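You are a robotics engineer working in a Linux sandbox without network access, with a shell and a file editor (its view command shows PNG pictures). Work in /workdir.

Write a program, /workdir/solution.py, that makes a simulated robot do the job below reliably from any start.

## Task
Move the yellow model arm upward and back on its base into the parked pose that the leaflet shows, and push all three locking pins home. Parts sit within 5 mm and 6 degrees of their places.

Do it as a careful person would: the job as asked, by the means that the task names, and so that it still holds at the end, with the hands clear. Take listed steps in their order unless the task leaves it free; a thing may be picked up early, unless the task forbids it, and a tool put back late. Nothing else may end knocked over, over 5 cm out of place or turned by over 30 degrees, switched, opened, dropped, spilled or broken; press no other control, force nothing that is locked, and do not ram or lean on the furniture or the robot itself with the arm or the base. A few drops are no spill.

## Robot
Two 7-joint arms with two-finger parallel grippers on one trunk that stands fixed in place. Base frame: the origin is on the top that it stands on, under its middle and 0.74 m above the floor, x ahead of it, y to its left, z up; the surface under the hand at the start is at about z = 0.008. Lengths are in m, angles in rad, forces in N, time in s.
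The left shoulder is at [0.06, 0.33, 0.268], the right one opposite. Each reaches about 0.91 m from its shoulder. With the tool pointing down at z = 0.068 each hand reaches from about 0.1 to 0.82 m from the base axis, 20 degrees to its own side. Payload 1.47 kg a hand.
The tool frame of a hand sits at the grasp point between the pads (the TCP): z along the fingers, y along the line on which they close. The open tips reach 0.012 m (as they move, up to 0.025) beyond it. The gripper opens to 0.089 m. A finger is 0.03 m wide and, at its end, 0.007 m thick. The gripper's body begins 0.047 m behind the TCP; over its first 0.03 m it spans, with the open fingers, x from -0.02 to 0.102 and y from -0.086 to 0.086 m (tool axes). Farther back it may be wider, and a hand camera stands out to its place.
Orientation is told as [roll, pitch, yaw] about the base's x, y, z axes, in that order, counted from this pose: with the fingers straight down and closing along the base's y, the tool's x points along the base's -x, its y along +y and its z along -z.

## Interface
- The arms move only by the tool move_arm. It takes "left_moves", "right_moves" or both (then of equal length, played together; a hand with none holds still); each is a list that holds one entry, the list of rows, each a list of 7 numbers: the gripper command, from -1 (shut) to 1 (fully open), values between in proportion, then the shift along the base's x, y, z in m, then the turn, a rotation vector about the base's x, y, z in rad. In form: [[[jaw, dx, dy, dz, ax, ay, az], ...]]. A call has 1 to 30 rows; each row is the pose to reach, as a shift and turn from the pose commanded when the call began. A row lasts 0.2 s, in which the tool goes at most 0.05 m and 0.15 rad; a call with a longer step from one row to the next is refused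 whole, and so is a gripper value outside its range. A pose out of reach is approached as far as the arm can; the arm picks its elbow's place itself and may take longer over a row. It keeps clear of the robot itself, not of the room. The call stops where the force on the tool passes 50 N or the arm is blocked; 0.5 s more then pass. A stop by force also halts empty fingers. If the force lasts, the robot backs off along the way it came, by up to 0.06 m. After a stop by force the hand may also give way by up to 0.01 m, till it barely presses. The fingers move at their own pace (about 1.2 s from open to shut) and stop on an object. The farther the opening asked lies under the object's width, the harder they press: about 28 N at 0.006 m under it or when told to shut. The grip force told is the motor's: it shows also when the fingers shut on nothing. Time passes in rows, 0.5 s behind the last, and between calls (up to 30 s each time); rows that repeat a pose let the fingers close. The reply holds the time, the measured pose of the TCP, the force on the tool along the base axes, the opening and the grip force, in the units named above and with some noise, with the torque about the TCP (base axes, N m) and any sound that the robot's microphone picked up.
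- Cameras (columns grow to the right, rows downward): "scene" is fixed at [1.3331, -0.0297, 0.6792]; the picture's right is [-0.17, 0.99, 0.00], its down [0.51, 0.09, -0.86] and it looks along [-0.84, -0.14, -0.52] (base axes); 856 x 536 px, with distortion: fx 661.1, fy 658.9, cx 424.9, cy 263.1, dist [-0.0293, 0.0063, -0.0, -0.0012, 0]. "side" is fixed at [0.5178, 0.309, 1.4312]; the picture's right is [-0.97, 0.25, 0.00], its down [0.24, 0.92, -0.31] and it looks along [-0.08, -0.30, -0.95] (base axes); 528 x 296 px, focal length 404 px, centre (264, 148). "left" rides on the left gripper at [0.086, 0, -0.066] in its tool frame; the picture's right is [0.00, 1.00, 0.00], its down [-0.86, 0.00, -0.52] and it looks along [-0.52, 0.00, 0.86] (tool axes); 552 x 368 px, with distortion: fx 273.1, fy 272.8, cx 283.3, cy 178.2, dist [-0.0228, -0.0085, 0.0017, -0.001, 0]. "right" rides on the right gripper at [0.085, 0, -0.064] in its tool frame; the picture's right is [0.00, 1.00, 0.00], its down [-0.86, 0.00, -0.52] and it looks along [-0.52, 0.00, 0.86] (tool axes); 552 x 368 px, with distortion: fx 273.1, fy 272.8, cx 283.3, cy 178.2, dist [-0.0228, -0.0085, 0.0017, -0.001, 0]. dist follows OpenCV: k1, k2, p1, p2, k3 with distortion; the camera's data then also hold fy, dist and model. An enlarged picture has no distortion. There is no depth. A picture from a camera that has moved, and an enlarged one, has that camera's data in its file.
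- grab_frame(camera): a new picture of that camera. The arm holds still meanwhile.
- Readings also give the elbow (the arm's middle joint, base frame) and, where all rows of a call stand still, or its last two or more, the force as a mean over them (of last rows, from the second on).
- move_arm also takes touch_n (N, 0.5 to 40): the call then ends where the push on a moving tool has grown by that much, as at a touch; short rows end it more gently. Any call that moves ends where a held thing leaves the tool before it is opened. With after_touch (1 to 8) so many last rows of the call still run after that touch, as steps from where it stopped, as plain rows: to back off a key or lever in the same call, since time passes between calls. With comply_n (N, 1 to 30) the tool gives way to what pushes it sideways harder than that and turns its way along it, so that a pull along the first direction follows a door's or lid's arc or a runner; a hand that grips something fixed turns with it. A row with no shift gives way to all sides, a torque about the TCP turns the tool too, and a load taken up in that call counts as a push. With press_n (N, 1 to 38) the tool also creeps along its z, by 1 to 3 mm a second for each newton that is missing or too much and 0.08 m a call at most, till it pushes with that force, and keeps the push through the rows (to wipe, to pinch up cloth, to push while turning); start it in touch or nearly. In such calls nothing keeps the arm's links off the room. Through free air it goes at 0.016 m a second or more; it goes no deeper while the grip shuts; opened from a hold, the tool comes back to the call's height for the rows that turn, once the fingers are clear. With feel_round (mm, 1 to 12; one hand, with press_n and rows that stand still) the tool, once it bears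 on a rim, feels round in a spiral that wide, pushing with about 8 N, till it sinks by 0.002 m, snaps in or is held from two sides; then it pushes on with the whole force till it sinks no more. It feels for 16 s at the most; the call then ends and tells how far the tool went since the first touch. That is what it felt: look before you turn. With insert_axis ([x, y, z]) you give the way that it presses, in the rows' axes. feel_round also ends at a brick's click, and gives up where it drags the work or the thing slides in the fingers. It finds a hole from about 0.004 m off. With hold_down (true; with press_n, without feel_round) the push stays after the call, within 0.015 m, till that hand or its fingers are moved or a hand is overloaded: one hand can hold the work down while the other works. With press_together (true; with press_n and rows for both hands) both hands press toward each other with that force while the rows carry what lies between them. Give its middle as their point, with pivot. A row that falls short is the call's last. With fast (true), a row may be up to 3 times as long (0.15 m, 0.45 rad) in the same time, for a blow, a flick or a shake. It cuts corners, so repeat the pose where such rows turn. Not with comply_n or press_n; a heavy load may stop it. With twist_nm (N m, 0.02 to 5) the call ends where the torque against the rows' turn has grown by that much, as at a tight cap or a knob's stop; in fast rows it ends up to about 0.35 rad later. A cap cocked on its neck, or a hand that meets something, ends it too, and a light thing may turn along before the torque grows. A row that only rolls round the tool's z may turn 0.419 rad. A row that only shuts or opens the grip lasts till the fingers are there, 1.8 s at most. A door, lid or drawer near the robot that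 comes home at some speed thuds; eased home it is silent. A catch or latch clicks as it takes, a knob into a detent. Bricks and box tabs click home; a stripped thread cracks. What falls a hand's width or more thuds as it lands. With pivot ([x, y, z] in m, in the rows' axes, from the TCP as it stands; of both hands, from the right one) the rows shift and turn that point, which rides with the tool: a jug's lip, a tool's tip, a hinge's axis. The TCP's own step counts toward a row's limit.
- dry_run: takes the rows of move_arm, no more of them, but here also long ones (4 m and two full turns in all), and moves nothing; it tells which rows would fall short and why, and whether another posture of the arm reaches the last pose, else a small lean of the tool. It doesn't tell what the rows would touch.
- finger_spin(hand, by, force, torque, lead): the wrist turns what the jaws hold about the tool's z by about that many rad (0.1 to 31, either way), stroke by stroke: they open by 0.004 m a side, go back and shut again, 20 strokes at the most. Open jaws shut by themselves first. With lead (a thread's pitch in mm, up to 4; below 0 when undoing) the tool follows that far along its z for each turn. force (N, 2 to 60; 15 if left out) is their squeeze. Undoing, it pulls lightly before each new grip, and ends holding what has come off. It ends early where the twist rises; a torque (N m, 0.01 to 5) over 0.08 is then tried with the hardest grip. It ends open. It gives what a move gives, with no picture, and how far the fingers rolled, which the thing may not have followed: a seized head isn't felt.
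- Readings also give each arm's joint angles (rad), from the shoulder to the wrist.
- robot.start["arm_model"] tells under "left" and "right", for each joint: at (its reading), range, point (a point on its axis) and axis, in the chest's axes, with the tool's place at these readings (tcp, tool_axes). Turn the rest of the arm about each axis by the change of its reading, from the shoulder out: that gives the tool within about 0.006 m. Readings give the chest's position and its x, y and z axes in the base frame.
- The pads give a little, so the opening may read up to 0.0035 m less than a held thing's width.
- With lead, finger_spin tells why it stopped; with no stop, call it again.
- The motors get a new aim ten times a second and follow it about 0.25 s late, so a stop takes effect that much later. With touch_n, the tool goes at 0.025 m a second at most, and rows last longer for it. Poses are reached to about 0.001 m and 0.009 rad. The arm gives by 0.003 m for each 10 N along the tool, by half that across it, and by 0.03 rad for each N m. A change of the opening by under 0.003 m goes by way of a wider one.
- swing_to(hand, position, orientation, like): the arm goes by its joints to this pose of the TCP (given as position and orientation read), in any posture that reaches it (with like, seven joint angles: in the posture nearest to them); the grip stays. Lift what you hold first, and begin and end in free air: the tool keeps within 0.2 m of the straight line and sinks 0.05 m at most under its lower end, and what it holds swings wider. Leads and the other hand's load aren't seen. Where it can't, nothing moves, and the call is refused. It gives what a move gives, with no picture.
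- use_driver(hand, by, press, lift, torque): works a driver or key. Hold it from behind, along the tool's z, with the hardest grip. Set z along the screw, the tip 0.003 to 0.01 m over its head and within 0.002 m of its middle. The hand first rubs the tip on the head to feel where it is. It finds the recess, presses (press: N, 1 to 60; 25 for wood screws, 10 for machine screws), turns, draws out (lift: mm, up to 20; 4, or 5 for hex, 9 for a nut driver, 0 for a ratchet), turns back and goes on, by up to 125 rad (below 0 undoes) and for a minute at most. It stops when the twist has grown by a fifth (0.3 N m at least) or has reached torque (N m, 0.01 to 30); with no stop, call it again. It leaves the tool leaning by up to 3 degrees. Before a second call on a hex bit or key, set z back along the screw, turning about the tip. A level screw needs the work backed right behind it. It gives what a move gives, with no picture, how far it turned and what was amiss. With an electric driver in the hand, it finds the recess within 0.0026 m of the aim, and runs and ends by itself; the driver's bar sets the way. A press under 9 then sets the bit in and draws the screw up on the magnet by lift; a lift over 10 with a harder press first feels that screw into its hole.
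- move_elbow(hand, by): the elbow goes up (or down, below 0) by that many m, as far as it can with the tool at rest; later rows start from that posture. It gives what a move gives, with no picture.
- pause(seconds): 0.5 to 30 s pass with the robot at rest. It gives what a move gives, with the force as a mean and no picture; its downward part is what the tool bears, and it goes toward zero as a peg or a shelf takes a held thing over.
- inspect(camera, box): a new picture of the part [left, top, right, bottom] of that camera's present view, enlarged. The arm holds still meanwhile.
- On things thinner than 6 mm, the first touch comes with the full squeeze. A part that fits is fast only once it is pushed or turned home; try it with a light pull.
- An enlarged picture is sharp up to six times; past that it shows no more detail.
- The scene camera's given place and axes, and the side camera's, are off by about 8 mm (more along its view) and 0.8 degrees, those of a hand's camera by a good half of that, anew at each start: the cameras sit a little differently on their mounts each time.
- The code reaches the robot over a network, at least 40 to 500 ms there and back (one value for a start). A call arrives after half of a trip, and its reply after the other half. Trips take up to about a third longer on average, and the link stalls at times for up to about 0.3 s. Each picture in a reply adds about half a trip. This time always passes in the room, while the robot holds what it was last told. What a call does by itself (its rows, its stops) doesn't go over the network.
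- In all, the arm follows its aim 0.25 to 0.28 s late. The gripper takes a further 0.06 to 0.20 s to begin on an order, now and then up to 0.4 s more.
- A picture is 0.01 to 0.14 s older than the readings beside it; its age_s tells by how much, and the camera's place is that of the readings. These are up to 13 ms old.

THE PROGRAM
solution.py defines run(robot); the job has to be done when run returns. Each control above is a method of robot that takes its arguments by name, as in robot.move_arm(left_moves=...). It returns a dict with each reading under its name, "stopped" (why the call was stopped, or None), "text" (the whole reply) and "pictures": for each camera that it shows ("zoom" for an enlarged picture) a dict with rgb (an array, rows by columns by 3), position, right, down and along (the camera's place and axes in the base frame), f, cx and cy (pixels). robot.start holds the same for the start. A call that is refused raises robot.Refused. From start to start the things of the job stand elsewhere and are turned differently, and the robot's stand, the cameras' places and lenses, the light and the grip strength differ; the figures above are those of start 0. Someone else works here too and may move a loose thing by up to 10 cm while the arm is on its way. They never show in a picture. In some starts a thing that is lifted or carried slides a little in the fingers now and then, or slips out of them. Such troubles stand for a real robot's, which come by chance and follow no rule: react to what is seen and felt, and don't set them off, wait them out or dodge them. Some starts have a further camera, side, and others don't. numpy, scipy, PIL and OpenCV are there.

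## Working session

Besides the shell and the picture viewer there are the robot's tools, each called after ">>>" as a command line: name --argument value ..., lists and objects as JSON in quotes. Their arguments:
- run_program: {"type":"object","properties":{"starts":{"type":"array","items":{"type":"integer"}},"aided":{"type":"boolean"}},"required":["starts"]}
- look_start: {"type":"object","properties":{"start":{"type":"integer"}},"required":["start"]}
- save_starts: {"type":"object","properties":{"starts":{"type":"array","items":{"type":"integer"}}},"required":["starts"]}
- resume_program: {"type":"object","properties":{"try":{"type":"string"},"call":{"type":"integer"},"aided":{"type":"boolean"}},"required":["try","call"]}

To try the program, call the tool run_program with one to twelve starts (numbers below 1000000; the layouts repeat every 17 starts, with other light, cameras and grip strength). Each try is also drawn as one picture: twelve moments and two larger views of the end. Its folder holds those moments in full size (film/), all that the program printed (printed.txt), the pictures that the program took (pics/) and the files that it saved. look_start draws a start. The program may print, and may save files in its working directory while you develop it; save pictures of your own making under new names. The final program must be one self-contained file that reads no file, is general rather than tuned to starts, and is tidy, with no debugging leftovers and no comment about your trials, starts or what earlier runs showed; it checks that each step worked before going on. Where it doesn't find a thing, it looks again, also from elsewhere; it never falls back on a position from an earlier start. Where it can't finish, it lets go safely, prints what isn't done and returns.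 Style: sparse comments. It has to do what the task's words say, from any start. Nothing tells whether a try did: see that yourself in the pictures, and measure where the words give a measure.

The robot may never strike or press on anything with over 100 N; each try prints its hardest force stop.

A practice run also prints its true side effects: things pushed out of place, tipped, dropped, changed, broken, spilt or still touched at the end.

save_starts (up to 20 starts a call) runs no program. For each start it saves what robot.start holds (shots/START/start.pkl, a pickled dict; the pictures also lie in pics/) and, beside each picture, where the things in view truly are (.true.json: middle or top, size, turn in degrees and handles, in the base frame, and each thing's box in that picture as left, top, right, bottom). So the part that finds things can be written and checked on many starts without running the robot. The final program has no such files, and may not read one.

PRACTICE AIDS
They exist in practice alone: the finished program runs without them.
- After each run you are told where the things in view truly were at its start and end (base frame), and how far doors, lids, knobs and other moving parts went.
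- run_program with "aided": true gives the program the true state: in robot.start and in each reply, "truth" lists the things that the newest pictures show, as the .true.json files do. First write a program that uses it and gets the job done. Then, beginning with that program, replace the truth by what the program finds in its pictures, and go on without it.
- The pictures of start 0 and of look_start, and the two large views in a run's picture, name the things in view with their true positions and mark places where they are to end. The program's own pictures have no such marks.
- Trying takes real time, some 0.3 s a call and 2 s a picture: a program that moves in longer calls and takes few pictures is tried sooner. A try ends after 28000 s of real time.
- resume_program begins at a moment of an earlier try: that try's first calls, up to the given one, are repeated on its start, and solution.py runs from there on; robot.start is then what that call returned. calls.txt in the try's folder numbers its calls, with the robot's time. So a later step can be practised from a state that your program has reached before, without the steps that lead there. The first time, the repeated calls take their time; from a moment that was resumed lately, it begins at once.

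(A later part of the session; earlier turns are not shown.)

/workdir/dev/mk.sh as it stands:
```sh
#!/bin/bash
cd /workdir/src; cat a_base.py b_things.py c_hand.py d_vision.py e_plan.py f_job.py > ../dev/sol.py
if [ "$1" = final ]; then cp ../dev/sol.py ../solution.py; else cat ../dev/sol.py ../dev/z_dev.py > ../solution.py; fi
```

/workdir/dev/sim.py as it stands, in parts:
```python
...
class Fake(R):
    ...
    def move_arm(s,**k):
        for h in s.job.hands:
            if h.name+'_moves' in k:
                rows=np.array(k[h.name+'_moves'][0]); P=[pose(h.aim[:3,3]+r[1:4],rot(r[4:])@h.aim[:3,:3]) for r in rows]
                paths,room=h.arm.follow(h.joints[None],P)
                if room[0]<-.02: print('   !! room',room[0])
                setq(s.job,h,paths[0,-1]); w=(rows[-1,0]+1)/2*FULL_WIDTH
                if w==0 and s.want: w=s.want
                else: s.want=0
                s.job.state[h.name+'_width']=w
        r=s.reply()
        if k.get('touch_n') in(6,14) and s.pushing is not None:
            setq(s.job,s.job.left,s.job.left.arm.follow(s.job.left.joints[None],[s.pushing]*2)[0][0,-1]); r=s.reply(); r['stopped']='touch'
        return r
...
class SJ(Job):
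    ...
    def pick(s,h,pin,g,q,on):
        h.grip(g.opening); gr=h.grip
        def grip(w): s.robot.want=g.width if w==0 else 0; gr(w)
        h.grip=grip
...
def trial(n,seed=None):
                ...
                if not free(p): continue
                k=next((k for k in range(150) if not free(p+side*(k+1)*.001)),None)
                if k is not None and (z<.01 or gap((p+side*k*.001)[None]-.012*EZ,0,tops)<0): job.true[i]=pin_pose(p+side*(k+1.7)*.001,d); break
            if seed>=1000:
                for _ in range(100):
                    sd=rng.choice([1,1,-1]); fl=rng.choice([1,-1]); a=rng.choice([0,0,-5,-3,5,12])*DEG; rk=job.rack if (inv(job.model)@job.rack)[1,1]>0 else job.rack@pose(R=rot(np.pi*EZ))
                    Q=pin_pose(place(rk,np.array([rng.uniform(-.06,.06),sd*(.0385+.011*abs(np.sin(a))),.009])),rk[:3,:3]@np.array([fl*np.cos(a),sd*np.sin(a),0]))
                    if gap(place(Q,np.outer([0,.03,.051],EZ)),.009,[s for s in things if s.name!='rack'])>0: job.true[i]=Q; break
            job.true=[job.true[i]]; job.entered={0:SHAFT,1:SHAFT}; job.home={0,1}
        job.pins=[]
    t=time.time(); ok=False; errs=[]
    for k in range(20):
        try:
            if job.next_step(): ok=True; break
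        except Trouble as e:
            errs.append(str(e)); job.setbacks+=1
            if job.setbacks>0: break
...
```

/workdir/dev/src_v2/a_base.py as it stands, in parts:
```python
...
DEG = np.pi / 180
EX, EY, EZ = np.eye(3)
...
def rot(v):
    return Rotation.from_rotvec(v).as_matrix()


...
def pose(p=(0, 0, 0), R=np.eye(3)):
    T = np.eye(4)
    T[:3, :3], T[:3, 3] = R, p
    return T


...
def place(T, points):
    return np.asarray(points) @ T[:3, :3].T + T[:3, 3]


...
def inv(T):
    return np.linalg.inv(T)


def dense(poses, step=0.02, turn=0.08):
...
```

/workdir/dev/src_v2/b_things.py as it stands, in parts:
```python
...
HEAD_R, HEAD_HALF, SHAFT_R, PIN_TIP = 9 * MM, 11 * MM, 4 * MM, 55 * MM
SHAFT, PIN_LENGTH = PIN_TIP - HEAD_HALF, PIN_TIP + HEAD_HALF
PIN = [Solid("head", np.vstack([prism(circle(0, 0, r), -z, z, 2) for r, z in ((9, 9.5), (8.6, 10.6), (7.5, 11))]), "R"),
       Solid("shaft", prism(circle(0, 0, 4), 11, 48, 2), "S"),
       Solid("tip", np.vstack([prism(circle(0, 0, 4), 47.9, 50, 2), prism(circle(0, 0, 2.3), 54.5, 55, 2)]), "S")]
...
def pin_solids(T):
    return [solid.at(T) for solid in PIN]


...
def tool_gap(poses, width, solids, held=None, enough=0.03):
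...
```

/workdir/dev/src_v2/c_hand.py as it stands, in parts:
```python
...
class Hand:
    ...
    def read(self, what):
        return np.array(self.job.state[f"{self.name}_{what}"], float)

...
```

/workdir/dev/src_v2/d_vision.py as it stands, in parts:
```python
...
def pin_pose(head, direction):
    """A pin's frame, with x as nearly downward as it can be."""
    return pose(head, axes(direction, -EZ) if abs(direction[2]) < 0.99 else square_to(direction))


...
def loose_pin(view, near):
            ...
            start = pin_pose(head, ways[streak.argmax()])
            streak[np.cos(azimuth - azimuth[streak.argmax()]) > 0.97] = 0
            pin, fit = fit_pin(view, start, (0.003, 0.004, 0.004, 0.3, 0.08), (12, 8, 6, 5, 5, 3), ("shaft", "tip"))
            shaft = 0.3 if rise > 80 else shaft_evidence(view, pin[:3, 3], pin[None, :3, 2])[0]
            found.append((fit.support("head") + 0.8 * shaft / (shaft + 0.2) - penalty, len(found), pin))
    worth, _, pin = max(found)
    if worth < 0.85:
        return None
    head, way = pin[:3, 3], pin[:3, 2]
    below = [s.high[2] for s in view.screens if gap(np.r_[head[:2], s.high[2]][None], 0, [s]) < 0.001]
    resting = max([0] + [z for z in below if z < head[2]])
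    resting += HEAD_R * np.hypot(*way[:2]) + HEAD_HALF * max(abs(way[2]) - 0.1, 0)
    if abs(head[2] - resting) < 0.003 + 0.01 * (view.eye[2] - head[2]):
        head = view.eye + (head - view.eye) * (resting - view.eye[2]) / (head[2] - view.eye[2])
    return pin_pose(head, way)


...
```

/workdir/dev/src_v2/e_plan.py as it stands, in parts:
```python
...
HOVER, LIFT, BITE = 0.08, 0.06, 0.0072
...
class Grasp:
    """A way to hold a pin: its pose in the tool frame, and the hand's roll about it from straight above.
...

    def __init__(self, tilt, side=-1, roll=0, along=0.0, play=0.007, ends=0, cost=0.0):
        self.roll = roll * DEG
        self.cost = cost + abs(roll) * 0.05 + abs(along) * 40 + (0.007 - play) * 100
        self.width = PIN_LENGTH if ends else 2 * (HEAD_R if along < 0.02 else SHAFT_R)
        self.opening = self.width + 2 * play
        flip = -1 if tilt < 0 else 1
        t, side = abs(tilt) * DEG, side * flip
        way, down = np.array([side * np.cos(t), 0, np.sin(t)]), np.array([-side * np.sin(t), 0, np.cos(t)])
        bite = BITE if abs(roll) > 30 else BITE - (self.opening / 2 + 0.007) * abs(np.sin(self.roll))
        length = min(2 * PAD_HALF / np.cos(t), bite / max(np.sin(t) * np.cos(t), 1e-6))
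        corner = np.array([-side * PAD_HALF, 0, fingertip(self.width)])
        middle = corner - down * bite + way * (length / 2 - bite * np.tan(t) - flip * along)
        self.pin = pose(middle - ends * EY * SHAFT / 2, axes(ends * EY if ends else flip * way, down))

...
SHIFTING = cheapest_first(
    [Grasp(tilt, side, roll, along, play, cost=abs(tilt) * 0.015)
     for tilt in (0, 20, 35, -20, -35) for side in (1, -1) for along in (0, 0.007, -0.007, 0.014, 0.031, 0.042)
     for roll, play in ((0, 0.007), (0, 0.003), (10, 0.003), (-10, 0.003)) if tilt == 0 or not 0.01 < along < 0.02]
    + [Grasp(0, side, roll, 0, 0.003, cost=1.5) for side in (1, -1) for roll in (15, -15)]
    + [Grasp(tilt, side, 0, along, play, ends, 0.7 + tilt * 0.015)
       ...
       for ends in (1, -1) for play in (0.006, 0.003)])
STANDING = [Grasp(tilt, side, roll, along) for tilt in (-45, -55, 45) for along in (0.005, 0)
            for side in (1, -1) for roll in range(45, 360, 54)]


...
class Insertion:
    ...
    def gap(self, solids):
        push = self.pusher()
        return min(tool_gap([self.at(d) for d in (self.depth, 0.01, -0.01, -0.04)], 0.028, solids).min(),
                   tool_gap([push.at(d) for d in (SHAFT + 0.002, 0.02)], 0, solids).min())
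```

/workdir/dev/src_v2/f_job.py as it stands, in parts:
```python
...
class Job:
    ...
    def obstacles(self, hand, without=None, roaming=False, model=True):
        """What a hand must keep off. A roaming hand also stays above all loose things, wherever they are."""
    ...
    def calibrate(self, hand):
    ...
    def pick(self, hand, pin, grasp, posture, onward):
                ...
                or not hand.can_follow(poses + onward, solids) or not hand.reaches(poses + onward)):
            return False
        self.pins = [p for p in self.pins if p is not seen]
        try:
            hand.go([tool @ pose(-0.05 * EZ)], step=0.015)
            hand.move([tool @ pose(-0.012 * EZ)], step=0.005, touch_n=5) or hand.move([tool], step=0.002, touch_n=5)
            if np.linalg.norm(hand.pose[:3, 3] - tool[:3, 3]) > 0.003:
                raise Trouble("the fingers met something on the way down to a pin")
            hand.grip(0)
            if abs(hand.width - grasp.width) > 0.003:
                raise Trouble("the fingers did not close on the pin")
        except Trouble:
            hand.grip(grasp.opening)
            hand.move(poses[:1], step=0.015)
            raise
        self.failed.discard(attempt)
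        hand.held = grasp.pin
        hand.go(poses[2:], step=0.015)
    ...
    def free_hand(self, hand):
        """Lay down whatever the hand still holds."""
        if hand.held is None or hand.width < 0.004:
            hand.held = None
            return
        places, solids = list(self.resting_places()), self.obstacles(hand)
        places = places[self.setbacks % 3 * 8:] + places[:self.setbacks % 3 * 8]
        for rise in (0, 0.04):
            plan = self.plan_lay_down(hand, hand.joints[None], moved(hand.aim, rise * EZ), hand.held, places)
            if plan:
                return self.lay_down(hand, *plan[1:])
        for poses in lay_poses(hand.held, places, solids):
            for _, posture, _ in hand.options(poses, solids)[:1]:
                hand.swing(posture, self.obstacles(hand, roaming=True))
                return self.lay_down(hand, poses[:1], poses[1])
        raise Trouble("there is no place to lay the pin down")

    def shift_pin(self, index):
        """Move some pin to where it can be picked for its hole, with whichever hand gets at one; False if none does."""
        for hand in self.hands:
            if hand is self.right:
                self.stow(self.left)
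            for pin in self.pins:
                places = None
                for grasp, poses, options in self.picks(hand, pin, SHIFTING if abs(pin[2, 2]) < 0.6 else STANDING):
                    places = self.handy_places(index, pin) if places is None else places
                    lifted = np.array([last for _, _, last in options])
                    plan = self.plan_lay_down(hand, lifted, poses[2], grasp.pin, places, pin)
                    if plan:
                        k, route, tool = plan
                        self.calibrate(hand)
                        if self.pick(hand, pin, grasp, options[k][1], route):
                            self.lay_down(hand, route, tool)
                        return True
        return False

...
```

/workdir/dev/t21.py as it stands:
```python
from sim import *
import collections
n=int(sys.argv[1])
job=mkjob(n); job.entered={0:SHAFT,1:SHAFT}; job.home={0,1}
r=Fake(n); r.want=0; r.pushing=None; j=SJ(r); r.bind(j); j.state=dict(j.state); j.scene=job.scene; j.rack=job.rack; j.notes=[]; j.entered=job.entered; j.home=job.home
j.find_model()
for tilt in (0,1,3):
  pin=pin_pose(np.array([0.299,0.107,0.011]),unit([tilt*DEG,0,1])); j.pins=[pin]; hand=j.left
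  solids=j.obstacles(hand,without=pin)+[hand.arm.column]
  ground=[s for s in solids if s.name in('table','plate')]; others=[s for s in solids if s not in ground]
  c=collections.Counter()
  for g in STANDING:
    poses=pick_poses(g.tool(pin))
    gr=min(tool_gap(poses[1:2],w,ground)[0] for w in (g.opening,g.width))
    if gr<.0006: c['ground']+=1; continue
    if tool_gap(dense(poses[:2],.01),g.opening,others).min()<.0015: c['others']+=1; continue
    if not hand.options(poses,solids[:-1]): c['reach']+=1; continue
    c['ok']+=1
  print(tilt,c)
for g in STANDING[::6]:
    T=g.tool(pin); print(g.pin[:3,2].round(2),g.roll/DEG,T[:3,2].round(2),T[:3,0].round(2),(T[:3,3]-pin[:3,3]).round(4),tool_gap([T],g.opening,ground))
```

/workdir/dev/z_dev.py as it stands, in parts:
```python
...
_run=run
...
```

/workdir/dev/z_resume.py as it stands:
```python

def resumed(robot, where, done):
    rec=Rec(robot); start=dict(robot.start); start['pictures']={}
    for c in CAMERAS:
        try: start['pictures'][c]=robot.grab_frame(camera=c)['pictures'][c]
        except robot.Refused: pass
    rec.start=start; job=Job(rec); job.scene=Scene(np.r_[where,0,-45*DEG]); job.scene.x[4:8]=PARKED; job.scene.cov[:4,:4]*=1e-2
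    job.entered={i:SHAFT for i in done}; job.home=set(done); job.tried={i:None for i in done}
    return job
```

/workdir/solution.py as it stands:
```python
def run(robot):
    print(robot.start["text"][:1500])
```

View /tmp/s.png

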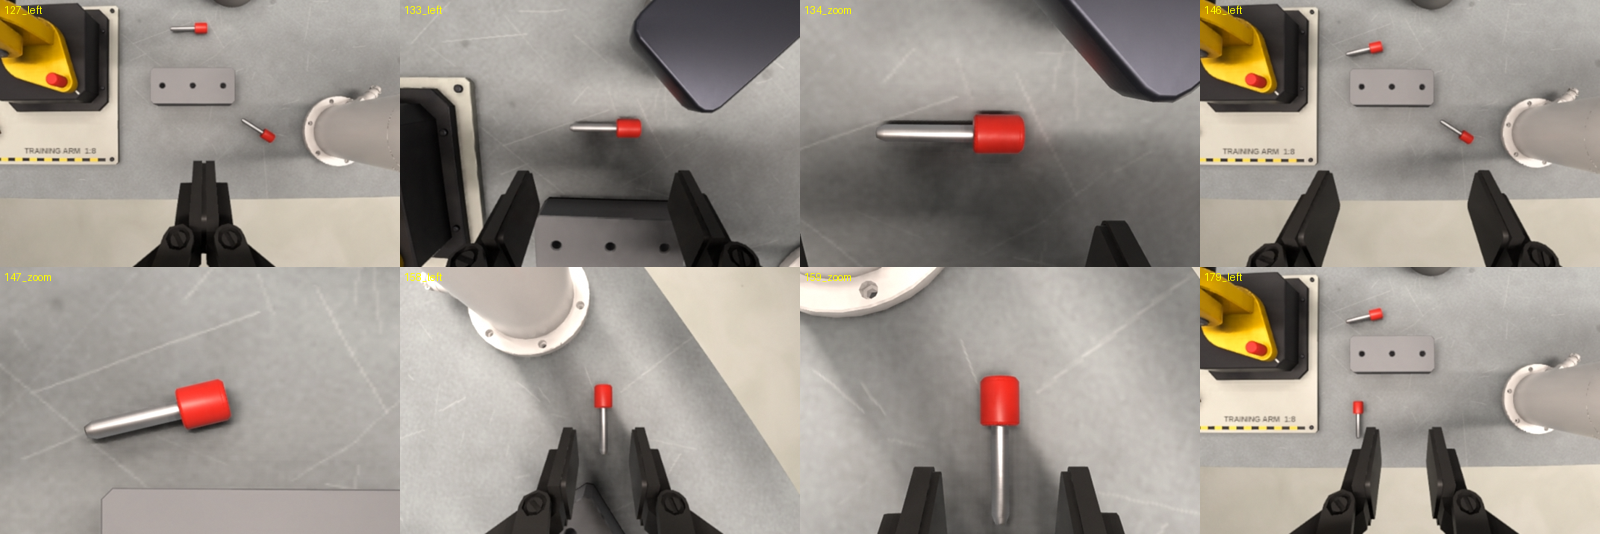

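```bash
cd /workdir; python3 - <<'E'
import re
def sub(f,a,b):
    s=open(f).read(); assert s.count(a)==1,(f,a,s.count(a)); open(f,'w').write(s.replace(a,b))
sub('src/e_plan.py','''STANDING = [Grasp(tilt, side, roll, along) for tilt in (-45, -55, 45) for along in (0.005, 0)
            for side in (1, -1) for roll in range(45, 360, 54)]
''','''# A pin that stands on its head is taken slantwise by its shaft, so that the hand can tip it over to lay it down.
STANDING = [Grasp(tilt, side, roll, 0.036, play) for tilt, play in ((-45, 0.008), (-55, 0.008), (-35, 0.005))
            for side in (1, -1) for roll in range(360, 720, 30)]
''')
sub('src/f_job.py','''            hand.grip(0)
            if abs(hand.width - grasp.width) > 0.003:''','''            # The tips reach farther as they close, so a wide grip closes no more than it must.
            hand.grip(grasp.width - 0.009 if grasp.width == PIN_LENGTH else 0)
            if abs(hand.width - grasp.width) > 0.0035:''')
sub('src/f_job.py','''        if hand.held is None or hand.width < 0.004:''','''        if hand.held is None or hand.width < hand.opening + 0.003:''')
sub('src/d_vision.py','''    head, way = pin[:3, 3], pin[:3, 2]
''','''    head, way = pin[:3, 3], EZ if pin[2, 2] > 0.95 else pin[:3, 2]
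''')
E
tail -3 src/d_vision.py; head -3 src/e_plan.py; dev/mk.sh; cd dev; cat > t22.py <<'E'
from sim import *
for name,G in (('STANDING',STANDING[::12]),('SHIFT',[g for g in SHIFTING if g.width<.01 and g.roll==0 and g.opening>.02])):
  for g in G:
    T=inv(g.pin)
    print(name,g.pin[:3,2].round(2),'along',round(place(T,np.array([0,0,.02]))[2],3),'pad-head gap shut',tool_gap([T],g.width,PIN[:1]).round(4),'open',tool_gap(dense([T@pose(-.08*EZ),T],.004),g.opening,PIN).min().round(4))
E
OMP_NUM_THREADS=1 python3 t22.py; OMP_NUM_THREADS=1 python3 t21.py 3
```

```text
        worth = edge[shown].sum() / (shown.sum() + 6) + (0.2 if dark.all() else -0.1 * view.shows(spots[~dark]).sum())
        best = max(best, (worth, rack), key=lambda found: found[0])
    return best[1]
# ---------------------------------------------------------------- planning the hands' work

HOVER, LIFT, BITE = 0.08, 0.06, 0.0072
STANDING [ 0.71 -0.   -0.71] along 0.028 pad-head gap shut [0.008] open 0.008
STANDING [-0.71 -0.   -0.71] along 0.028 pad-head gap shut [0.008] open 0.008
STANDING [ 0.57 -0.   -0.82] along 0.028 pad-head gap shut [0.011] open 0.008
STANDING [-0.57 -0.   -0.82] along 0.028 pad-head gap shut [0.011] open 0.008
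STANDING [ 0.82 -0.   -0.57] along 0.028 pad-head gap shut [0.004] open 0.005
STANDING [-0.82 -0.   -0.57] along 0.028 pad-head gap shut [0.004] open 0.0051
SHIFT [1. 0. 0.] along 0.031 pad-head gap shut [0.004] open 0.005
SHIFT [-1.  0.  0.] along 0.031 pad-head gap shut [0.004] open 0.005
SHIFT [0.94 0.   0.34] along 0.036 pad-head gap shut [0.007] open 0.007
SHIFT [-0.94  0.    0.34] along 0.036 pad-head gap shut [0.007] open 0.007
SHIFT [ 0.94 -0.   -0.34] along 0.026 pad-head gap shut [-0.002] open 0.0026
SHIFT [-0.94 -0.   -0.34] along 0.026 pad-head gap shut [-0.002] open 0.0026
SHIFT [1. 0. 0.] along 0.042 pad-head gap shut [0.015] open 0.007
SHIFT [-1.  0.  0.] along 0.042 pad-head gap shut [0.015] open 0.007
SHIFT [0.82 0.   0.57] along 0.039 pad-head gap shut [0.007] open 0.007
SHIFT [-0.82  0.    0.57] along 0.039 pad-head gap shut [0.007] open 0.007
SHIFT [ 0.82 -0.   -0.57] along 0.023 pad-head gap shut [0.003] open 0.0062
SHIFT [-0.82 -0.   -0.57] along 0.023 pad-head gap shut [0.003] open 0.0064
SHIFT [0.94 0.   0.34] along 0.047 pad-head gap shut [0.017] open 0.007
SHIFT [-0.94  0.    0.34] along 0.047 pad-head gap shut [0.017] open 0.007
SHIFT [ 0.94 -0.   -0.34] along 0.037 pad-head gap shut [0.009] open 0.007
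SHIFT [-0.94 -0.   -0.34] along 0.037 pad-head gap shut [0.009] open 0.007
SHIFT [0.82 0.   0.57] along 0.05 pad-head gap shut [0.015] open 0.007
SHIFT [-0.82  0.    0.57] along 0.05 pad-head gap shut [0.014] open 0.007
SHIFT [ 0.82 -0.   -0.57] along 0.034 pad-head gap shut [0.009] open 0.007
SHIFT [-0.82 -0.   -0.57] along 0.034 pad-head gap shut [0.009] open 0.007
0 Counter({'ok': 34, 'others': 20, 'reach': 15, 'ground': 3})
1 Counter({'ok': 35, 'others': 21, 'reach': 13, 'ground': 3})
3 Counter({'ok': 38, 'others': 20, 'reach': 10, 'ground': 4})
[ 0.71 -0.   -0.71] 360.0 [-0.04  0.71 -0.71] [0.04 0.71 0.71] [ 0.002 -0.022  0.042] [0.023]
[ 0.71 -0.   -0.71] 540.0 [-0.04 -0.71 -0.71] [ 0.04 -0.71  0.71] [0.002 0.022 0.042] [0.023]
[-0.71 -0.   -0.71] 360.0 [-0.04  0.71 -0.71] [-0.04 -0.71 -0.71] [ 0.002 -0.022  0.042] [0.016]
[-0.71 -0.   -0.71] 540.0 [-0.04 -0.71 -0.71] [-0.04  0.71 -0.71] [0.002 0.022 0.042] [0.023]
[ 0.57 -0.   -0.82] 360.0 [-0.04  0.57 -0.82] [0.03 0.82 0.57] [ 0.002 -0.02   0.044] [0.025]
[ 0.57 -0.   -0.82] 540.0 [-0.04 -0.57 -0.82] [ 0.03 -0.82  0.57] [0.002 0.02  0.044] [0.025]
[-0.57 -0.   -0.82] 360.0 [-0.04  0.57 -0.82] [-0.03 -0.82 -0.57] [ 0.002 -0.02   0.044] [0.025]
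[-0.57 -0.   -0.82] 540.0 [-0.04 -0.57 -0.82] [-0.03  0.82 -0.57] [0.002 0.02  0.044] [0.025]
[ 0.82 -0.   -0.57] 360.0 [-0.03  0.82 -0.57] [0.04 0.57 0.82] [ 0.002 -0.022  0.04 ] [0.022]
[ 0.82 -0.   -0.57] 540.0 [-0.03 -0.82 -0.57] [ 0.04 -0.57  0.82] [0.002 0.022 0.04 ] [0.022]
[-0.82 -0.   -0.57] 360.0 [-0.03  0.82 -0.57] [-0.04 -0.57 -0.82] [ 0.002 -0.022  0.04 ] [-0.006]
[-0.82 -0.   -0.57] 540.0 [-0.03 -0.82 -0.57] [-0.04  0.57 -0.82] [0.002 0.022 0.04 ] [0.002]
```

```bash
cd /workdir; python3 - <<'E'
def sub(f,a,b):
    s=open(f).read(); assert s.count(a)==1,(f,a,s.count(a)); open(f,'w').write(s.replace(a,b))
sub('src/e_plan.py','''STANDING = [Grasp(tilt, side, roll, 0.036, play) for tilt, play in ((-45, 0.008), (-55, 0.008), (-35, 0.005))
            for side in (1, -1) for roll in range(360, 720, 30)]
''','''STANDING = [Grasp(tilt, side, roll, 0.036, play, lying=False)
            for tilt, play in ((-45, 0.008), (-55, 0.008), (-35, 0.005))
            for side in (1, -1) for roll in range(0, 360, 30)]
''')
sub('src/e_plan.py','play=0.007, ends=0, cost=0.0):','play=0.007, ends=0, cost=0.0, lying=True):')
sub('src/e_plan.py','bite = BITE if abs(roll) > 30 else BITE - (self.opening / 2 + 0.007) * abs(np.sin(self.roll))','bite = BITE - lying * (self.opening / 2 + 0.007) * abs(np.sin(self.roll))')
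sub('src/e_plan.py','0.014, 0.031, 0.042)','0.014, 0.035, 0.042)')
sub('src/f_job.py','SHIFTING if abs(pin[2, 2]) < 0.6 else STANDING','SHIFTING if pin[2, 2] < 0.9 else STANDING')
s=open('src/d_vision.py').read().rstrip('\n')+'\n\n\n'; open('src/d_vision.py','w').write(s)
s=open('dev/sim.py').read()
s=s.replace("            job.true=[job.true[i]];","""            if seed>=2000:
                kind=seed//1000; M=job.model; job.true[i]=P
                for _ in range(3000):
                    p=place(M,np.array([rng.uniform(-.4,.15),rng.uniform(-.15,.23),0])); d=rot(rng.uniform(0,7)*EZ)@EX
                    if kind==2: Q=pin_pose(p+EZ*(.011+.008*(gap(p[None]+.004*EZ,0,tops)<0)),EZ)
                    if kind==3: Q=pin_pose(place(job.rack,np.array([rng.uniform(-.06,.06),rng.uniform(-.025,.025),.043])),d)
                    if kind==4: Q=pin_pose(place(job.rack,np.array([rng.uniform(-.06,.06),rng.uniform(-.025,.025),.045])),EZ)
                    if kind==5: Q=pin_pose(place(M,np.array([rng.uniform(-.07,.07),rng.uniform(0,.07),.065])),d)
                    if kind==6:
                        e=rng.uniform(38,55)*DEG; sd=rng.choice([1,-1]); hz=HEAD_R*np.cos(e)+HEAD_HALF*np.sin(e); run=(.034+SHAFT_R/np.cos(e)-hz)/np.tan(e)
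                        Q=pin_pose(place(job.rack,np.array([rng.uniform(-.05,.05),sd*(.0303+run),hz])),job.rack[:3,:3]@np.array([0,-sd*np.cos(e),np.sin(e)]))
                    if kind==7:
                        e=rng.uniform(-15,-10)*DEG; Q=pin_pose(place(M,np.array([-.105-rng.uniform(-.002,.004),rng.uniform(.0,.17),.0165])),M[:3,:3]@rot(rng.uniform(-.6,.6)*EZ)@np.array([-np.cos(e),0,np.sin(e)]))
                    if gap(np.vstack([x.corners for x in pin_solids(Q)]),0,[s for s in job.obstacles(job.left,without=P) if s.name not in('head','shaft','tip')]+things[-2:])>-.0012: job.true[i]=Q; break
            job.true=[job.true[i]];""")
open('dev/sim.py','w').write(s)
E
dev/mk.sh; cd dev; nproc; (for k in 2000 2001; do for n in 0 1 3 4 6 9; do echo $n:$k; done; done; for k in 3000 4000 5000 6000 7000; do for n in 0 3 4; do echo $n:$k; done; done) | OMP_NUM_THREADS=1 timeout 560 xargs -P $(nproc) -n1 python3 sim.py 2>&1 | sort -k2,2n
```

```text
2
0 2000 ok 4s L(90,154,0)shift13.3 L(-260,140,90) 
1 2000 ok 24s L(-128,83,0)shift1.3 L(-180,140,90) 
3 2000 FAIL [[132.0, -70.0, 0]] 58s  ['no hand gets at a loose pin']
4 2000 ok 208s Nl[-17. -36.] Nl[-36. -17.] Nl[-28. -28.] L(-417,-81,0)shift1.6 L(-180,140,90) 
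6 2000 ok 4s L(-274,109,0)shift8.8 L(-260,140,90) 
9 2000 ok 4s L(-310,-82,0)shift10.3 L(-260,140,90) 
0 2001 ok 4s L(60,153,0)shift13.3 L(-260,140,90) 
1 2001 ok 26s L(-368,93,0)shift7.3 L(-180,140,90) 
3 2001 ok 28s L(-13,218,0)shift1.3 L(-180,140,90) 
4 2001 ok 159s Nl[ 23. -32.] Nl[-36. -17.] L(-391,-50,0)shift1.6 L(-180,140,90) 
6 2001 ok 5s L(-312,-106,0)shift10.3 L(-260,140,90) 
9 2001 ok 5s L(104,93,0)shift13.3 L(-260,140,90) 
0 3000 ok 2s L(-236,61,37) 
3 3000 ok 6s L(-204,65,83) 
4 3000 ok 5s L(-246,26,45) 
0 4000 ok 5s L(-229,48,0)shift2.8 L(-260,140,90) 
3 4000 ok 28s L(-288,42,0)shift5.8 L(-180,140,90) 
4 4000 ok 29s L(-185,26,0)shift4.3 L(-180,140,90) 
0 5000 ok 5s L(61,25,114)shift2.2 L(-260,140,90) 
3 5000 ok 28s L(68,59,71)shift0.5 L(-180,140,90) 
4 5000 FAIL [[59.0, 64.0, 20]] 26s  ['the fingers did not close on the pin']
0 6000 ok 4s L(-197,0,90)shift0.5 L(-260,140,90) 
3 6000 ok 28s L(-196,-12,90)shift0.3 L(-180,140,90) 
4 6000 ok 26s L(-278,111,-90)shift0.3 L(-180,140,-135) 
0 7000 ok 5s L(-104,55,-153)shift0.6 L(-260,140,-45) 
3 7000 ok 26s L(-103,7,162)shift0.6 L(-180,140,135) 
4 7000 ok 2s L(-107,155,177) 
```

```bash
cd /workdir; cat dev/z_drop.py dev/z_nudge.py; grep -n dry_run runs/031_start2009/calls.txt | head -5; sed -i 's/if w==0 and s.want: w=s.want/if w<s.want: w=s.want/' dev/sim.py; sed -i 's/s.robot.want=g.width if w==0 else 0/s.robot.want=g.width if w<g.width else 0/' dev/sim.py; grep -n "want" dev/sim.py
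```

```text
_go=Hand.go; DROPPED=set(); RNG=np.random.default_rng(7)
def go(self,poses,**k):
    j=self.job; index=len(j.entered)
    if k.get('turn')==0.14 and index not in DROPPED:
        DROPPED.add(index); rng=np.random.default_rng(int(j.state['time_s']*10)); n=int(len(poses)*rng.uniform(.65,1.0))+1
        _go(self,poses[:n],**k); print('DROP',index,mp(j,self.pose@self.held)); self.grip(0.03); self.grip(0)
        raise Trouble('dropped for practice')
    return _go(self,poses,**k)
Hand.go=go

_bp=Job.bring_pin; NUDGED=set()
def bp(self,index):
    if index not in NUDGED:
        NUDGED.add(index); self.survey(); self.stow(self.left)
        self.pins.sort(key=lambda p: self.merit(p[None,:3,3],self.low_things(p))[0])
        print('NUDGE',[mp(self,p) for p in self.pins],self.nudge_pin()); return
    return _bp(self,index)
Job.bring_pin=bp
95:95 185.9 s dry_run
122:122 233.9 s dry_run
151:151 306.1 s dry_run
178:178 349.1 s dry_run
218:218 414.9 s dry_run
13:                if w<s.want: w=s.want
14:                else: s.want=0
35:        def grip(w): s.robot.want=g.width if w<g.width else 0; gr(w)
53:    j0=mkjob(n); r=Fake(n); r.want=0; r.pushing=None; job=SJ(r); r.bind(job); job.state=dict(job.state); job.scene=j0.scene; job.rack=j0.rack; job.true=list(j0.pins); job.notes=[]
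```

```bash
cd /workdir; cat > dev/z_cont.py <<'E'

_Job=Job
def run(robot):
    import io, contextlib
    global Job
    buf=io.StringIO(); job=resumed(robot,WHERE,DONE); rec=job.robot
    try:
        with contextlib.redirect_stdout(buf):
            try:
                job.left.grip(0.03); job.calibrate(job.left)
                Job=lambda r: job
                _run(rec)
            except Exception: print(traceback.format_exc())
    finally:
        open('log.pkl','wb').write(pickle.dumps(rec.log)); open('trace.txt','w').write(buf.getvalue())
        print('\n'.join(l[:150] for l in buf.getvalue().split('\n') if l[:1] not in '[ ' or l.startswith(('   #','   REF','   DRY','  File'))))
E
dev/mk.sh; cat dev/z_resume.py dev/z_cont.py >> solution.py; echo 'WHERE,DONE=(0.325,-0.113),[0]' >> solution.py; python3 -c "import ast;ast.parse(open('solution.py').read())"
```

```text
(no output)
```

>>> resume_program --try "031_start2009" --call 184 --aided true

```text
start 2009: the program ran to its end; ended at 1573 s after 518 calls; force stops 0; side effects: none; picture: runs/033_start2009/film.png
truly, at the start (base frame, m): locking pin middle [0.108, -0.1, 0.009], turned -162.0 degrees; locking pin middle [0.276, 0.113, 0.009], turned -139.0 degrees; locking pin middle [0.272, 0.002, 0.009], turned -44.0 degrees; model upper arm middle [0.389, -0.12, 0.172], turned to -55.0 degrees (shut -55.0, open 18.0); model forearm middle [0.468, -0.174, 0.196], turned to -98.0 degrees (shut -148.0, open -60.0); model turret middle [0.319, -0.121, 0.1], turned to 28.0 degrees (shut -40.0, open 60.0); model wrist middle [0.522, -0.162, 0.08], turned to -27.0 degrees (shut -50.0, open 35.0); locking pin rack middle [0.191, 0.092, 0.017], turned 135.0 degrees
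truly, at the end (base frame, m): locking pin middle [0.328, -0.097, 0.157], turned 134.0 degrees; locking pin middle [0.304, -0.073, 0.26], turned -41.0 degrees; locking pin middle [0.325, -0.04, 0.062], turned -56.0 degrees; model upper arm middle [0.317, -0.087, 0.201], turned to 18.3 degrees (shut -55.0, open 18.0); model wrist middle [0.386, -0.158, 0.198], turned to 34.6 degrees (shut -50.0, open 35.0); model forearm middle [0.294, -0.105, 0.268], turned to -148.3 degrees (shut -148.0, open -60.0); model turret middle [0.316, -0.118, 0.1], turned to -0.0 degrees (shut -40.0, open 60.0); locking pin rack middle [0.191, 0.092, 0.017], turned 135.0 degrees; leaflet middle [0.308, -0.642, 0.133], turned 116.0 degrees
truly, parts that move: model upper arm turns from -55 (shut) to 18 (open) degrees: -55 at the start, -55 to 18.3 on the way, 18.3 at the end; model forearm turns from -148 (shut) to -60 (open) degrees: -98 at the start, -148.3 to -98 on the way, -148.3 at the end; model turret turns from -40 (shut) to 60 (open) degrees: 28 at the start, -0 to 29.8 on the way, -0 at the end; model wrist turns from -50 (shut) to 35 (open) degrees: -27 at the start, -27.2 to 35.3 on the way, 34.6 at the end
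   # 387 stopped in row 22 (left hand): the held thing left the tool; the commanded pose is now the measured one []
the left hand was stopped: stopped in row 22 (left hand): the held thing left the tool; the commanded pose is now the measured one
The model arm is parked and its three pins are home.
```

```bash
cd /workdir; cut -c1-190 runs/033_start2009/trace.txt | head -170
```

```text
[17 382s cpu0.0] measure_pin left  None
[17 382s cpu0.2] scan left  pins 0 rack [-240.3   49.3]
[20 386s cpu0.2] scan left  pins 0 rack [-240.   50.]
[29 397s cpu0.2] measure_pin left  [-182.3 -134.4    9. ] h-27 r1 err [ 0.5 -0.   0.3] tilt 89.3/90 yaw -0.3
[30 397s cpu0.6] measure_pin left  [-160.8  155.8    9.9] h0 r90 err [ 0.9 -0.  -1.1] tilt 0.0/180 yaw 18.0
[30 397s cpu1.0] scan left  pins 2 rack [-239.5   49.5]
   grasp left [-182.3 -134.4    9. ] h-27 r1 tilt 0 way [1. 0. 0.] roll 0 open 0.032 cost 0.00 [ 1.5 -0.   0.   2.4 -0.   0.7  0.2]
[36 422s cpu0.2] measure_pin left  [-182.1 -134.2    9. ] h-27 r0 err [ 0.6 -0.1  0.1] tilt 89.9/90 yaw -0.6
[36 422s cpu0.3] scan left  pins 2 rack [-239.7   48.5]
[42 432s cpu0.4] pick left  True w 0.0176
   joints off 0.03 step 0.12
   guarded 3 STOP short 1.0 F [ 0.  -0.7  0.1]
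[47 444s cpu0.0] lay_down left  
[47 444s cpu17.8] shift_pin 1  
[53 450s cpu0.2] measure_pin left  [-199.4  -59.3    9. ] h-90 r-1 err [ 0.4  0.4 -0.4] tilt 88.9/90 yaw -0.2
[53 450s cpu0.4] scan left  pins 2 rack [-240.3   49.4]
   grasp left [-199.4  -59.3    9. ] h-90 r-1 tilt 20 way [-0.9  0.   0.3] roll 0 open 0.032 cost 0.00 [ 1.  -0.3  0.1  2.8  0.6  0.6  1.4]
[60 461s cpu0.7] measure_pin left  [-199.3  -60.4    9. ] h-90 r-5 err [-0.2 -0.4 -1.8] tilt 85.5/90 yaw -0.2
[60 461s cpu0.8] scan left  pins 2 rack [-240.3   49.4]
[66 472s cpu0.9] pick left  True w 0.0174
   joints off 0.02 step 0.23
   held: sup [0.79, 0.7, 0.69] shift [0.8 0.  1.7] pitch -1.0 err [-1.2 -1.3  0. ] tilt 88.9/91 yaw 0.7
[72 488s cpu0.2] insert 1  depth 29.0 psi 210
   guarded 6 STOP short 11.5 F [ 0.1  1.2 -0.4]
[76 499s cpu0.0] push_home 1  
[82 508s cpu0.2] scan left  pins 1 rack [-240.5   49.1]
   grasp left [-160.8  155.8    9.9] h0 r90 tilt -45 way [ 0.7 -0.  -0.7] roll 30 open 0.024 cost 2.84 [ 1.  -0.1  0.4  2.6 -0.8  1.1  2.5]
[89 548s cpu0.2] scan left  pins 0 rack [-240.5   49.1]
[89 548s cpu0.3] pick left  False w 0.0241
[89 548s cpu27.5] shift_pin 2  
[96 559s cpu0.0] measure_pin left  None
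[96 559s cpu0.2] scan left  pins 0 rack [-240.4   49.4]
[99 563s cpu0.2] scan left  pins 0 rack [-240.    49.9]
[104 566s cpu0.6] measure_pin left  [-160.8  156.     9.9] h0 r90 err [ 1.1  0.1 -1.1] tilt 0.0/180 yaw 18.0
[104 566s cpu0.8] scan left  pins 1 rack [-239.8   49.7]
   grasp left [-160.8  156.     9.9] h0 r90 tilt -45 way [ 0.7 -0.  -0.7] roll 30 open 0.024 cost 2.84 [ 1.  -0.1  0.4  2.6 -0.8  1.1  2.5]
[111 606s cpu0.2] scan left  pins 0 rack [-239.8   49.7]
[111 606s cpu0.6] pick left  False w 0.0241
[111 606s cpu27.6] shift_pin 2  
[118 617s cpu0.0] measure_pin left  None
[118 617s cpu0.2] scan left  pins 0 rack [-240.3   49.4]
[121 621s cpu0.2] scan left  pins 0 rack [-240.    49.5]
[126 625s cpu0.0] measure_pin left  None
[126 625s cpu0.2] scan left  pins 0 rack [-239.5   49.6]
[129 628s cpu0.2] scan left  pins 0 rack [-240.    49.9]
[137 638s cpu0.6] measure_pin left  [-160.4  156.3    9.9] h0 r90 err [ 1.6  0.  -1.1] tilt 0.0/180 yaw 18.0
[137 638s cpu0.7] scan left  pins 1 rack [-240.    49.9]
   grasp left [-160.4  156.3    9.9] h0 r90 tilt -45 way [ 0.7 -0.  -0.7] roll 120 open 0.024 cost 7.34 [ 0.1  0.9  1.1  1.5 -0.7  1.9 -2.9]
[144 674s cpu0.2] scan left  pins 0 rack [-239.6   49.5]
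[144 674s cpu0.3] pick left  False w 0.0241
[144 674s cpu26.4] shift_pin 2  
[151 682s cpu0.0] measure_pin left  None
[151 682s cpu0.2] scan left  pins 0 rack [-240.3   49.6]
[154 686s cpu0.2] scan left  pins 0 rack [-240.2   49.6]
[159 689s cpu0.6] measure_pin left  [-161.   155.6    9.9] h0 r90 err [ 0.7 -0.  -1.1] tilt 0.0/180 yaw 18.0
[159 689s cpu0.8] scan left  pins 1 rack [-239.8   49.5]
   grasp left [-161.   155.6    9.9] h0 r90 tilt -45 way [ 0.7 -0.  -0.7] roll 120 open 0.024 cost 7.34 [ 0.1  0.9  1.1  1.5 -0.7  1.9 -2.9]
[166 726s cpu0.2] scan left  pins 0 rack [-240.2   49.6]
[166 726s cpu0.3] pick left  False w 0.0241
[166 726s cpu27.3] shift_pin 2  
[173 734s cpu0.0] measure_pin left  None
[173 734s cpu0.2] scan left  pins 0 rack [-240.3   49.6]
[176 737s cpu0.2] scan left  pins 0 rack [-239.8   49.4]
[181 742s cpu0.7] measure_pin left  [-160.9  155.6    9.9] h0 r90 err [ 0.7 -0.1 -1.1] tilt 0.0/180 yaw 18.0
[181 742s cpu0.9] scan left  pins 1 rack [-239.6   49.5]
   grasp left [-160.9  155.6    9.9] h0 r90 tilt -45 way [ 0.7 -0.  -0.7] roll 150 open 0.024 cost 8.84 [ 0.1  0.7  0.6  1.6 -0.2  1.8 -2.8]
[186 778s cpu0.2] scan left  pins 0 rack [-240.    49.7]
[186 778s cpu0.2] pick left  False w 0.0241
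[186 778s cpu28.3] shift_pin 2  
[193 785s cpu0.0] measure_pin left  None
[193 785s cpu0.2] scan left  pins 0 rack [-240.3   49.2]
[196 789s cpu0.2] scan left  pins 0 rack [-239.9   49.6]
[201 793s cpu0.0] measure_pin left  None
[201 793s cpu0.2] scan left  pins 0 rack [-239.5   49.4]
[204 798s cpu0.2] scan left  pins 0 rack [-240.    49.7]
[212 808s cpu0.5] measure_pin left  [-160.5  156.1    9.9] h0 r90 err [ 1.4 -0.  -1.1] tilt 0.0/180 yaw 18.0
[212 808s cpu0.7] scan left  pins 1 rack [-240.    49.7]
   grasp left [-160.5  156.1    9.9] h0 r90 tilt -45 way [ 0.7 -0.  -0.7] roll 180 open 0.024 cost 10.34 [ 0.5  0.5 -0.1  1.7  0.3  1.6 -2.9]
[217 842s cpu0.1] scan left  pins 0 rack [-240.    49.7]
[217 842s cpu0.2] pick left  False w 0.0241
[217 842s cpu27.8] shift_pin 2  
[223 848s cpu0.0] measure_pin left  None
[223 848s cpu0.2] scan left  pins 0 rack [-240.4   49.3]
[226 852s cpu0.2] scan left  pins 0 rack [-240.1   49.5]
[231 856s cpu0.6] measure_pin left  [-160.8  155.7    9.9] h0 r90 err [ 0.9 -0.  -1.1] tilt 0.0/180 yaw 18.0
[231 856s cpu0.9] scan left  pins 1 rack [-239.7   49.7]
   grasp left [-160.8  155.7    9.9] h0 r90 tilt -45 way [ 0.7 -0.  -0.7] roll 210 open 0.024 cost 11.84 [ 0.2  0.3 -0.   2.1  0.5  1.4 -2.7]
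[235 890s cpu0.2] scan left  pins 0 rack [-240.2   50.1]
[235 890s cpu0.2] pick left  False w 0.0241
[235 890s cpu27.3] shift_pin 2  
[241 896s cpu0.0] measure_pin left  None
[241 896s cpu0.3] scan left  pins 0 rack [-240.5   49.4]
[244 901s cpu0.2] scan left  pins 0 rack [-239.9   49.6]
[249 905s cpu0.6] measure_pin left  [-160.9  155.8    9.9] h0 r90 err [ 1.   0.  -1.1] tilt 0.0/180 yaw 18.0
[249 905s cpu0.8] scan left  pins 1 rack [-239.6   49.7]
   grasp left [-160.9  155.8    9.9] h0 r90 tilt -45 way [ 0.7 -0.  -0.7] roll 150 open 0.024 cost 8.84 [ 0.1  0.7  0.6  1.6 -0.2  1.8 -2.8]
[254 938s cpu0.2] scan left  pins 0 rack [-240.    49.6]
[254 938s cpu0.2] pick left  False w 0.0241
[254 938s cpu25.8] shift_pin 2  
[261 946s cpu0.0] measure_pin left  None
[261 946s cpu0.2] scan left  pins 0 rack [-240.2   49.4]
[264 951s cpu0.2] scan left  pins 0 rack [-240.    49.7]
[269 954s cpu0.6] measure_pin left  [-160.9  155.5    9.9] h0 r90 err [ 0.7 -0.1 -1.1] tilt 0.0/180 yaw 18.0
[269 954s cpu0.8] scan left  pins 1 rack [-239.5   49.4]
   grasp left [-160.9  155.5    9.9] h0 r90 tilt -45 way [ 0.7 -0.  -0.7] roll 240 open 0.024 cost 13.34 [ 0.   0.   0.   2.5  0.8  1.2 -2.5]
[273 986s cpu0.2] scan left  pins 0 rack [-240.5   50.4]
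[273 986s cpu0.2] pick left  False w 0.0241
[273 986s cpu26.6] shift_pin 2  
[278 990s cpu0.0] measure_pin left  None
[278 990s cpu0.2] scan left  pins 0 rack [-240.    49.4]
[281 994s cpu0.2] scan left  pins 0 rack [-240.    49.9]
[286 998s cpu0.6] measure_pin left  [-160.9  155.9    9.9] h0 r90 err [ 1.   0.1 -1.1] tilt 0.0/180 yaw 18.0
[286 998s cpu0.8] scan left  pins 1 rack [-239.8   49.6]
   grasp left [-160.9  155.9    9.9] h0 r90 tilt -45 way [ 0.7 -0.  -0.7] roll 180 open 0.024 cost 10.34 [ 0.5  0.5 -0.1  1.7  0.3  1.6 -2.9]
[290 1030s cpu0.1] scan left  pins 0 rack [-239.8   49.6]
[290 1030s cpu0.2] pick left  False w 0.0241
[290 1030s cpu26.6] shift_pin 2  
[296 1036s cpu0.0] measure_pin left  None
[296 1036s cpu0.2] scan left  pins 0 rack [-240.3   49.3]
[299 1040s cpu0.2] scan left  pins 0 rack [-240.   50.]
[304 1043s cpu0.6] measure_pin left  [-160.7  155.7    9.9] h0 r90 err [ 1.  -0.1 -1.1] tilt 0.0/180 yaw 18.0
[304 1043s cpu0.8] scan left  pins 1 rack [-239.3   49.6]
   grasp left [-160.7  155.7    9.9] h0 r90 tilt -45 way [-0.7 -0.  -0.7] roll 120 open 0.024 cost 7.34 [ 0.6  0.6  0.3  1.6 -0.3  1.7 -0. ]
[311 1079s cpu0.5] measure_pin left  [-163.5  155.6    9.9] h0 r90 err [-1.1  1.8 -1.1] tilt 0.0/180 yaw 18.0
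[311 1079s cpu0.7] scan left  pins 1 rack [-239.3   49.6]
[317 1090s cpu0.8] pick left  True w 0.0077
   joints off 0.01 step 0.17
[322 1103s cpu0.0] lay_down left  
[322 1103s cpu27.5] shift_pin 2  
[327 1108s cpu0.2] measure_pin left  [-179.   141.4    9. ] h90 r-6 err [ 0.4 -0.8 -0.3] tilt 84.2/83 yaw 7.0
[327 1108s cpu0.4] scan left  pins 1 rack [-240.   49.]
   grasp left [-179.   141.4    9. ] h90 r-6 tilt 20 way [-0.9  0.   0.3] roll 0 open 0.032 cost 0.00 [ 1.  -0.3 -0.   2.7 -0.4  0.8 -1.2]
[333 1115s cpu0.2] measure_pin left  [-179.5  142.7    9. ] h90 r-6 err [ 1.   0.5 -0.3] tilt 83.9/83 yaw 6.9
[333 1115s cpu0.3] scan left  pins 1 rack None
[333 1115s cpu0.4] pick left  False w 0.0321
[337 1121s cpu0.2] scan left  pins 1 rack [-240.3   49.4]
   grasp left [-179.5  142.7    9. ] h90 r-6 tilt 10 way [-1.   0.   0.2] roll 0 open 0.032 cost 0.20 [ 0.9 -0.3 -0.1  2.7 -0.2  0.7 -1.5]
[342 1126s cpu0.2] measure_pin left  [-179.5  142.1    9. ] h90 r-2 err [0.7 0.1 1.1] tilt 87.6/83 yaw 6.8
[342 1126s cpu0.4] scan left  pins 1 rack None
[342 1126s cpu0.4] pick left  False w 0.0321
[346 1131s cpu0.2] scan left  pins 1 rack [-240.3   49.4]
   grasp left [-179.5  142.1    9. ] h90 r-2 tilt 10 way [-1.   0.   0.2] roll 0 open 0.026 cost 0.50 [ 0.9 -0.3 -0.1  2.7 -0.2  0.7 -1.3]
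[352 1142s cpu0.2] measure_pin left  [-179.4  142.6    9. ] h90 r-3 err [1.1 0.4 0.7] tilt 86.7/83 yaw 6.9
[352 1142s cpu0.3] scan left  pins 1 rack None
[352 1142s cpu0.4] pick left  False w 0.0261
[356 1147s cpu0.2] scan left  pins 1 rack [-240.2   49.2]
   grasp left [-179.4  142.6    9. ] h90 r-3 tilt 20 way [-0.9  0.   0.3] roll 0 open 0.026 cost 0.30 [ 0.9 -0.3  0.   2.7 -0.4  0.8 -1.1]
[361 1156s cpu0.2] measure_pin left  [-179.5  142.9    9. ] h90 r-6 err [ 1.1  0.6 -0.3] tilt 83.8/83 yaw 6.9
[361 1156s cpu0.3] scan left  pins 1 rack None
[361 1156s cpu0.4] pick left  False w 0.0261
[365 1161s cpu0.2] scan left  pins 1 rack [-240.1   49.5]
   grasp left [-179.5  142.9    9. ] h90 r-6 tilt 20 way [-0.9  0.   0.3] roll 0 open 0.026 cost 0.46 [ 1.  -0.3 -0.   2.7 -0.4  0.8 -1.2]
[370 1170s cpu0.2] measure_pin left  [-179.6  142.9    9. ] h90 r-6 err [ 1.1  0.7 -0.3] tilt 83.9/83 yaw 6.9
[370 1170s cpu0.4] scan left  pins 1 rack None
[370 1170s cpu0.4] pick left  False w 0.0261
[374 1175s cpu0.2] scan left  pins 1 rack [-240.3   49.4]
   grasp left [-179.6  142.9    9. ] h90 r-6 tilt 20 way [-0.9  0.   0.3] roll 6 open 0.026 cost 0.60 [ 0.9 -0.2 -0.   2.6 -0.3  0.9 -1.3]
[379 1182s cpu0.2] measure_pin left  [-179.3  142.3    9. ] h90 r-6 err [ 0.9  0.1 -0.3] tilt 84.0/83 yaw 6.9
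[379 1182s cpu0.3] scan left  pins 1 rack [-240.3   49.4]
[385 1192s cpu0.4] pick left  True w 0.0178
   # 387 stopped in row 22 (left hand): the held thing left the tool; the commanded pose is now the measured one []
the left hand was stopped: stopped in row 22 (left hand): the held thing left the tool; the commanded pose is now the measured one
[393 1210s cpu0.7] measure_pin left  [-122.9  109.2    9.9] h0 r90 err [ 1.6 -0.7 -1.1] tilt 0.0/180 yaw 72.0
[393 1210s cpu0.9] scan left  pins 1 rack [-239.9   49.6]
   grasp left [-122.9  109.2    9.9] h0 r90 tilt -45 way [ 0.7 -0.  -0.7] roll 0 open 0.024 cost 1.34 [ 1.1 -0.3  0.3  2.8 -1.1  0.8  2.3]
[400 1252s cpu0.2] scan left  pins 0 rack [-239.9   49.6]
[400 1252s cpu0.3] pick left  False w 0.0242
[400 1252s cpu28.5] shift_pin 2  
[407 1262s cpu0.7] measure_pin left  [-123.2  109.2    9.9] h0 r90 err [ 1.4 -0.5 -1.1] tilt 0.0/180 yaw 72.0
[407 1262s cpu0.9] scan left  pins 1 rack [-240.3   49.6]
```

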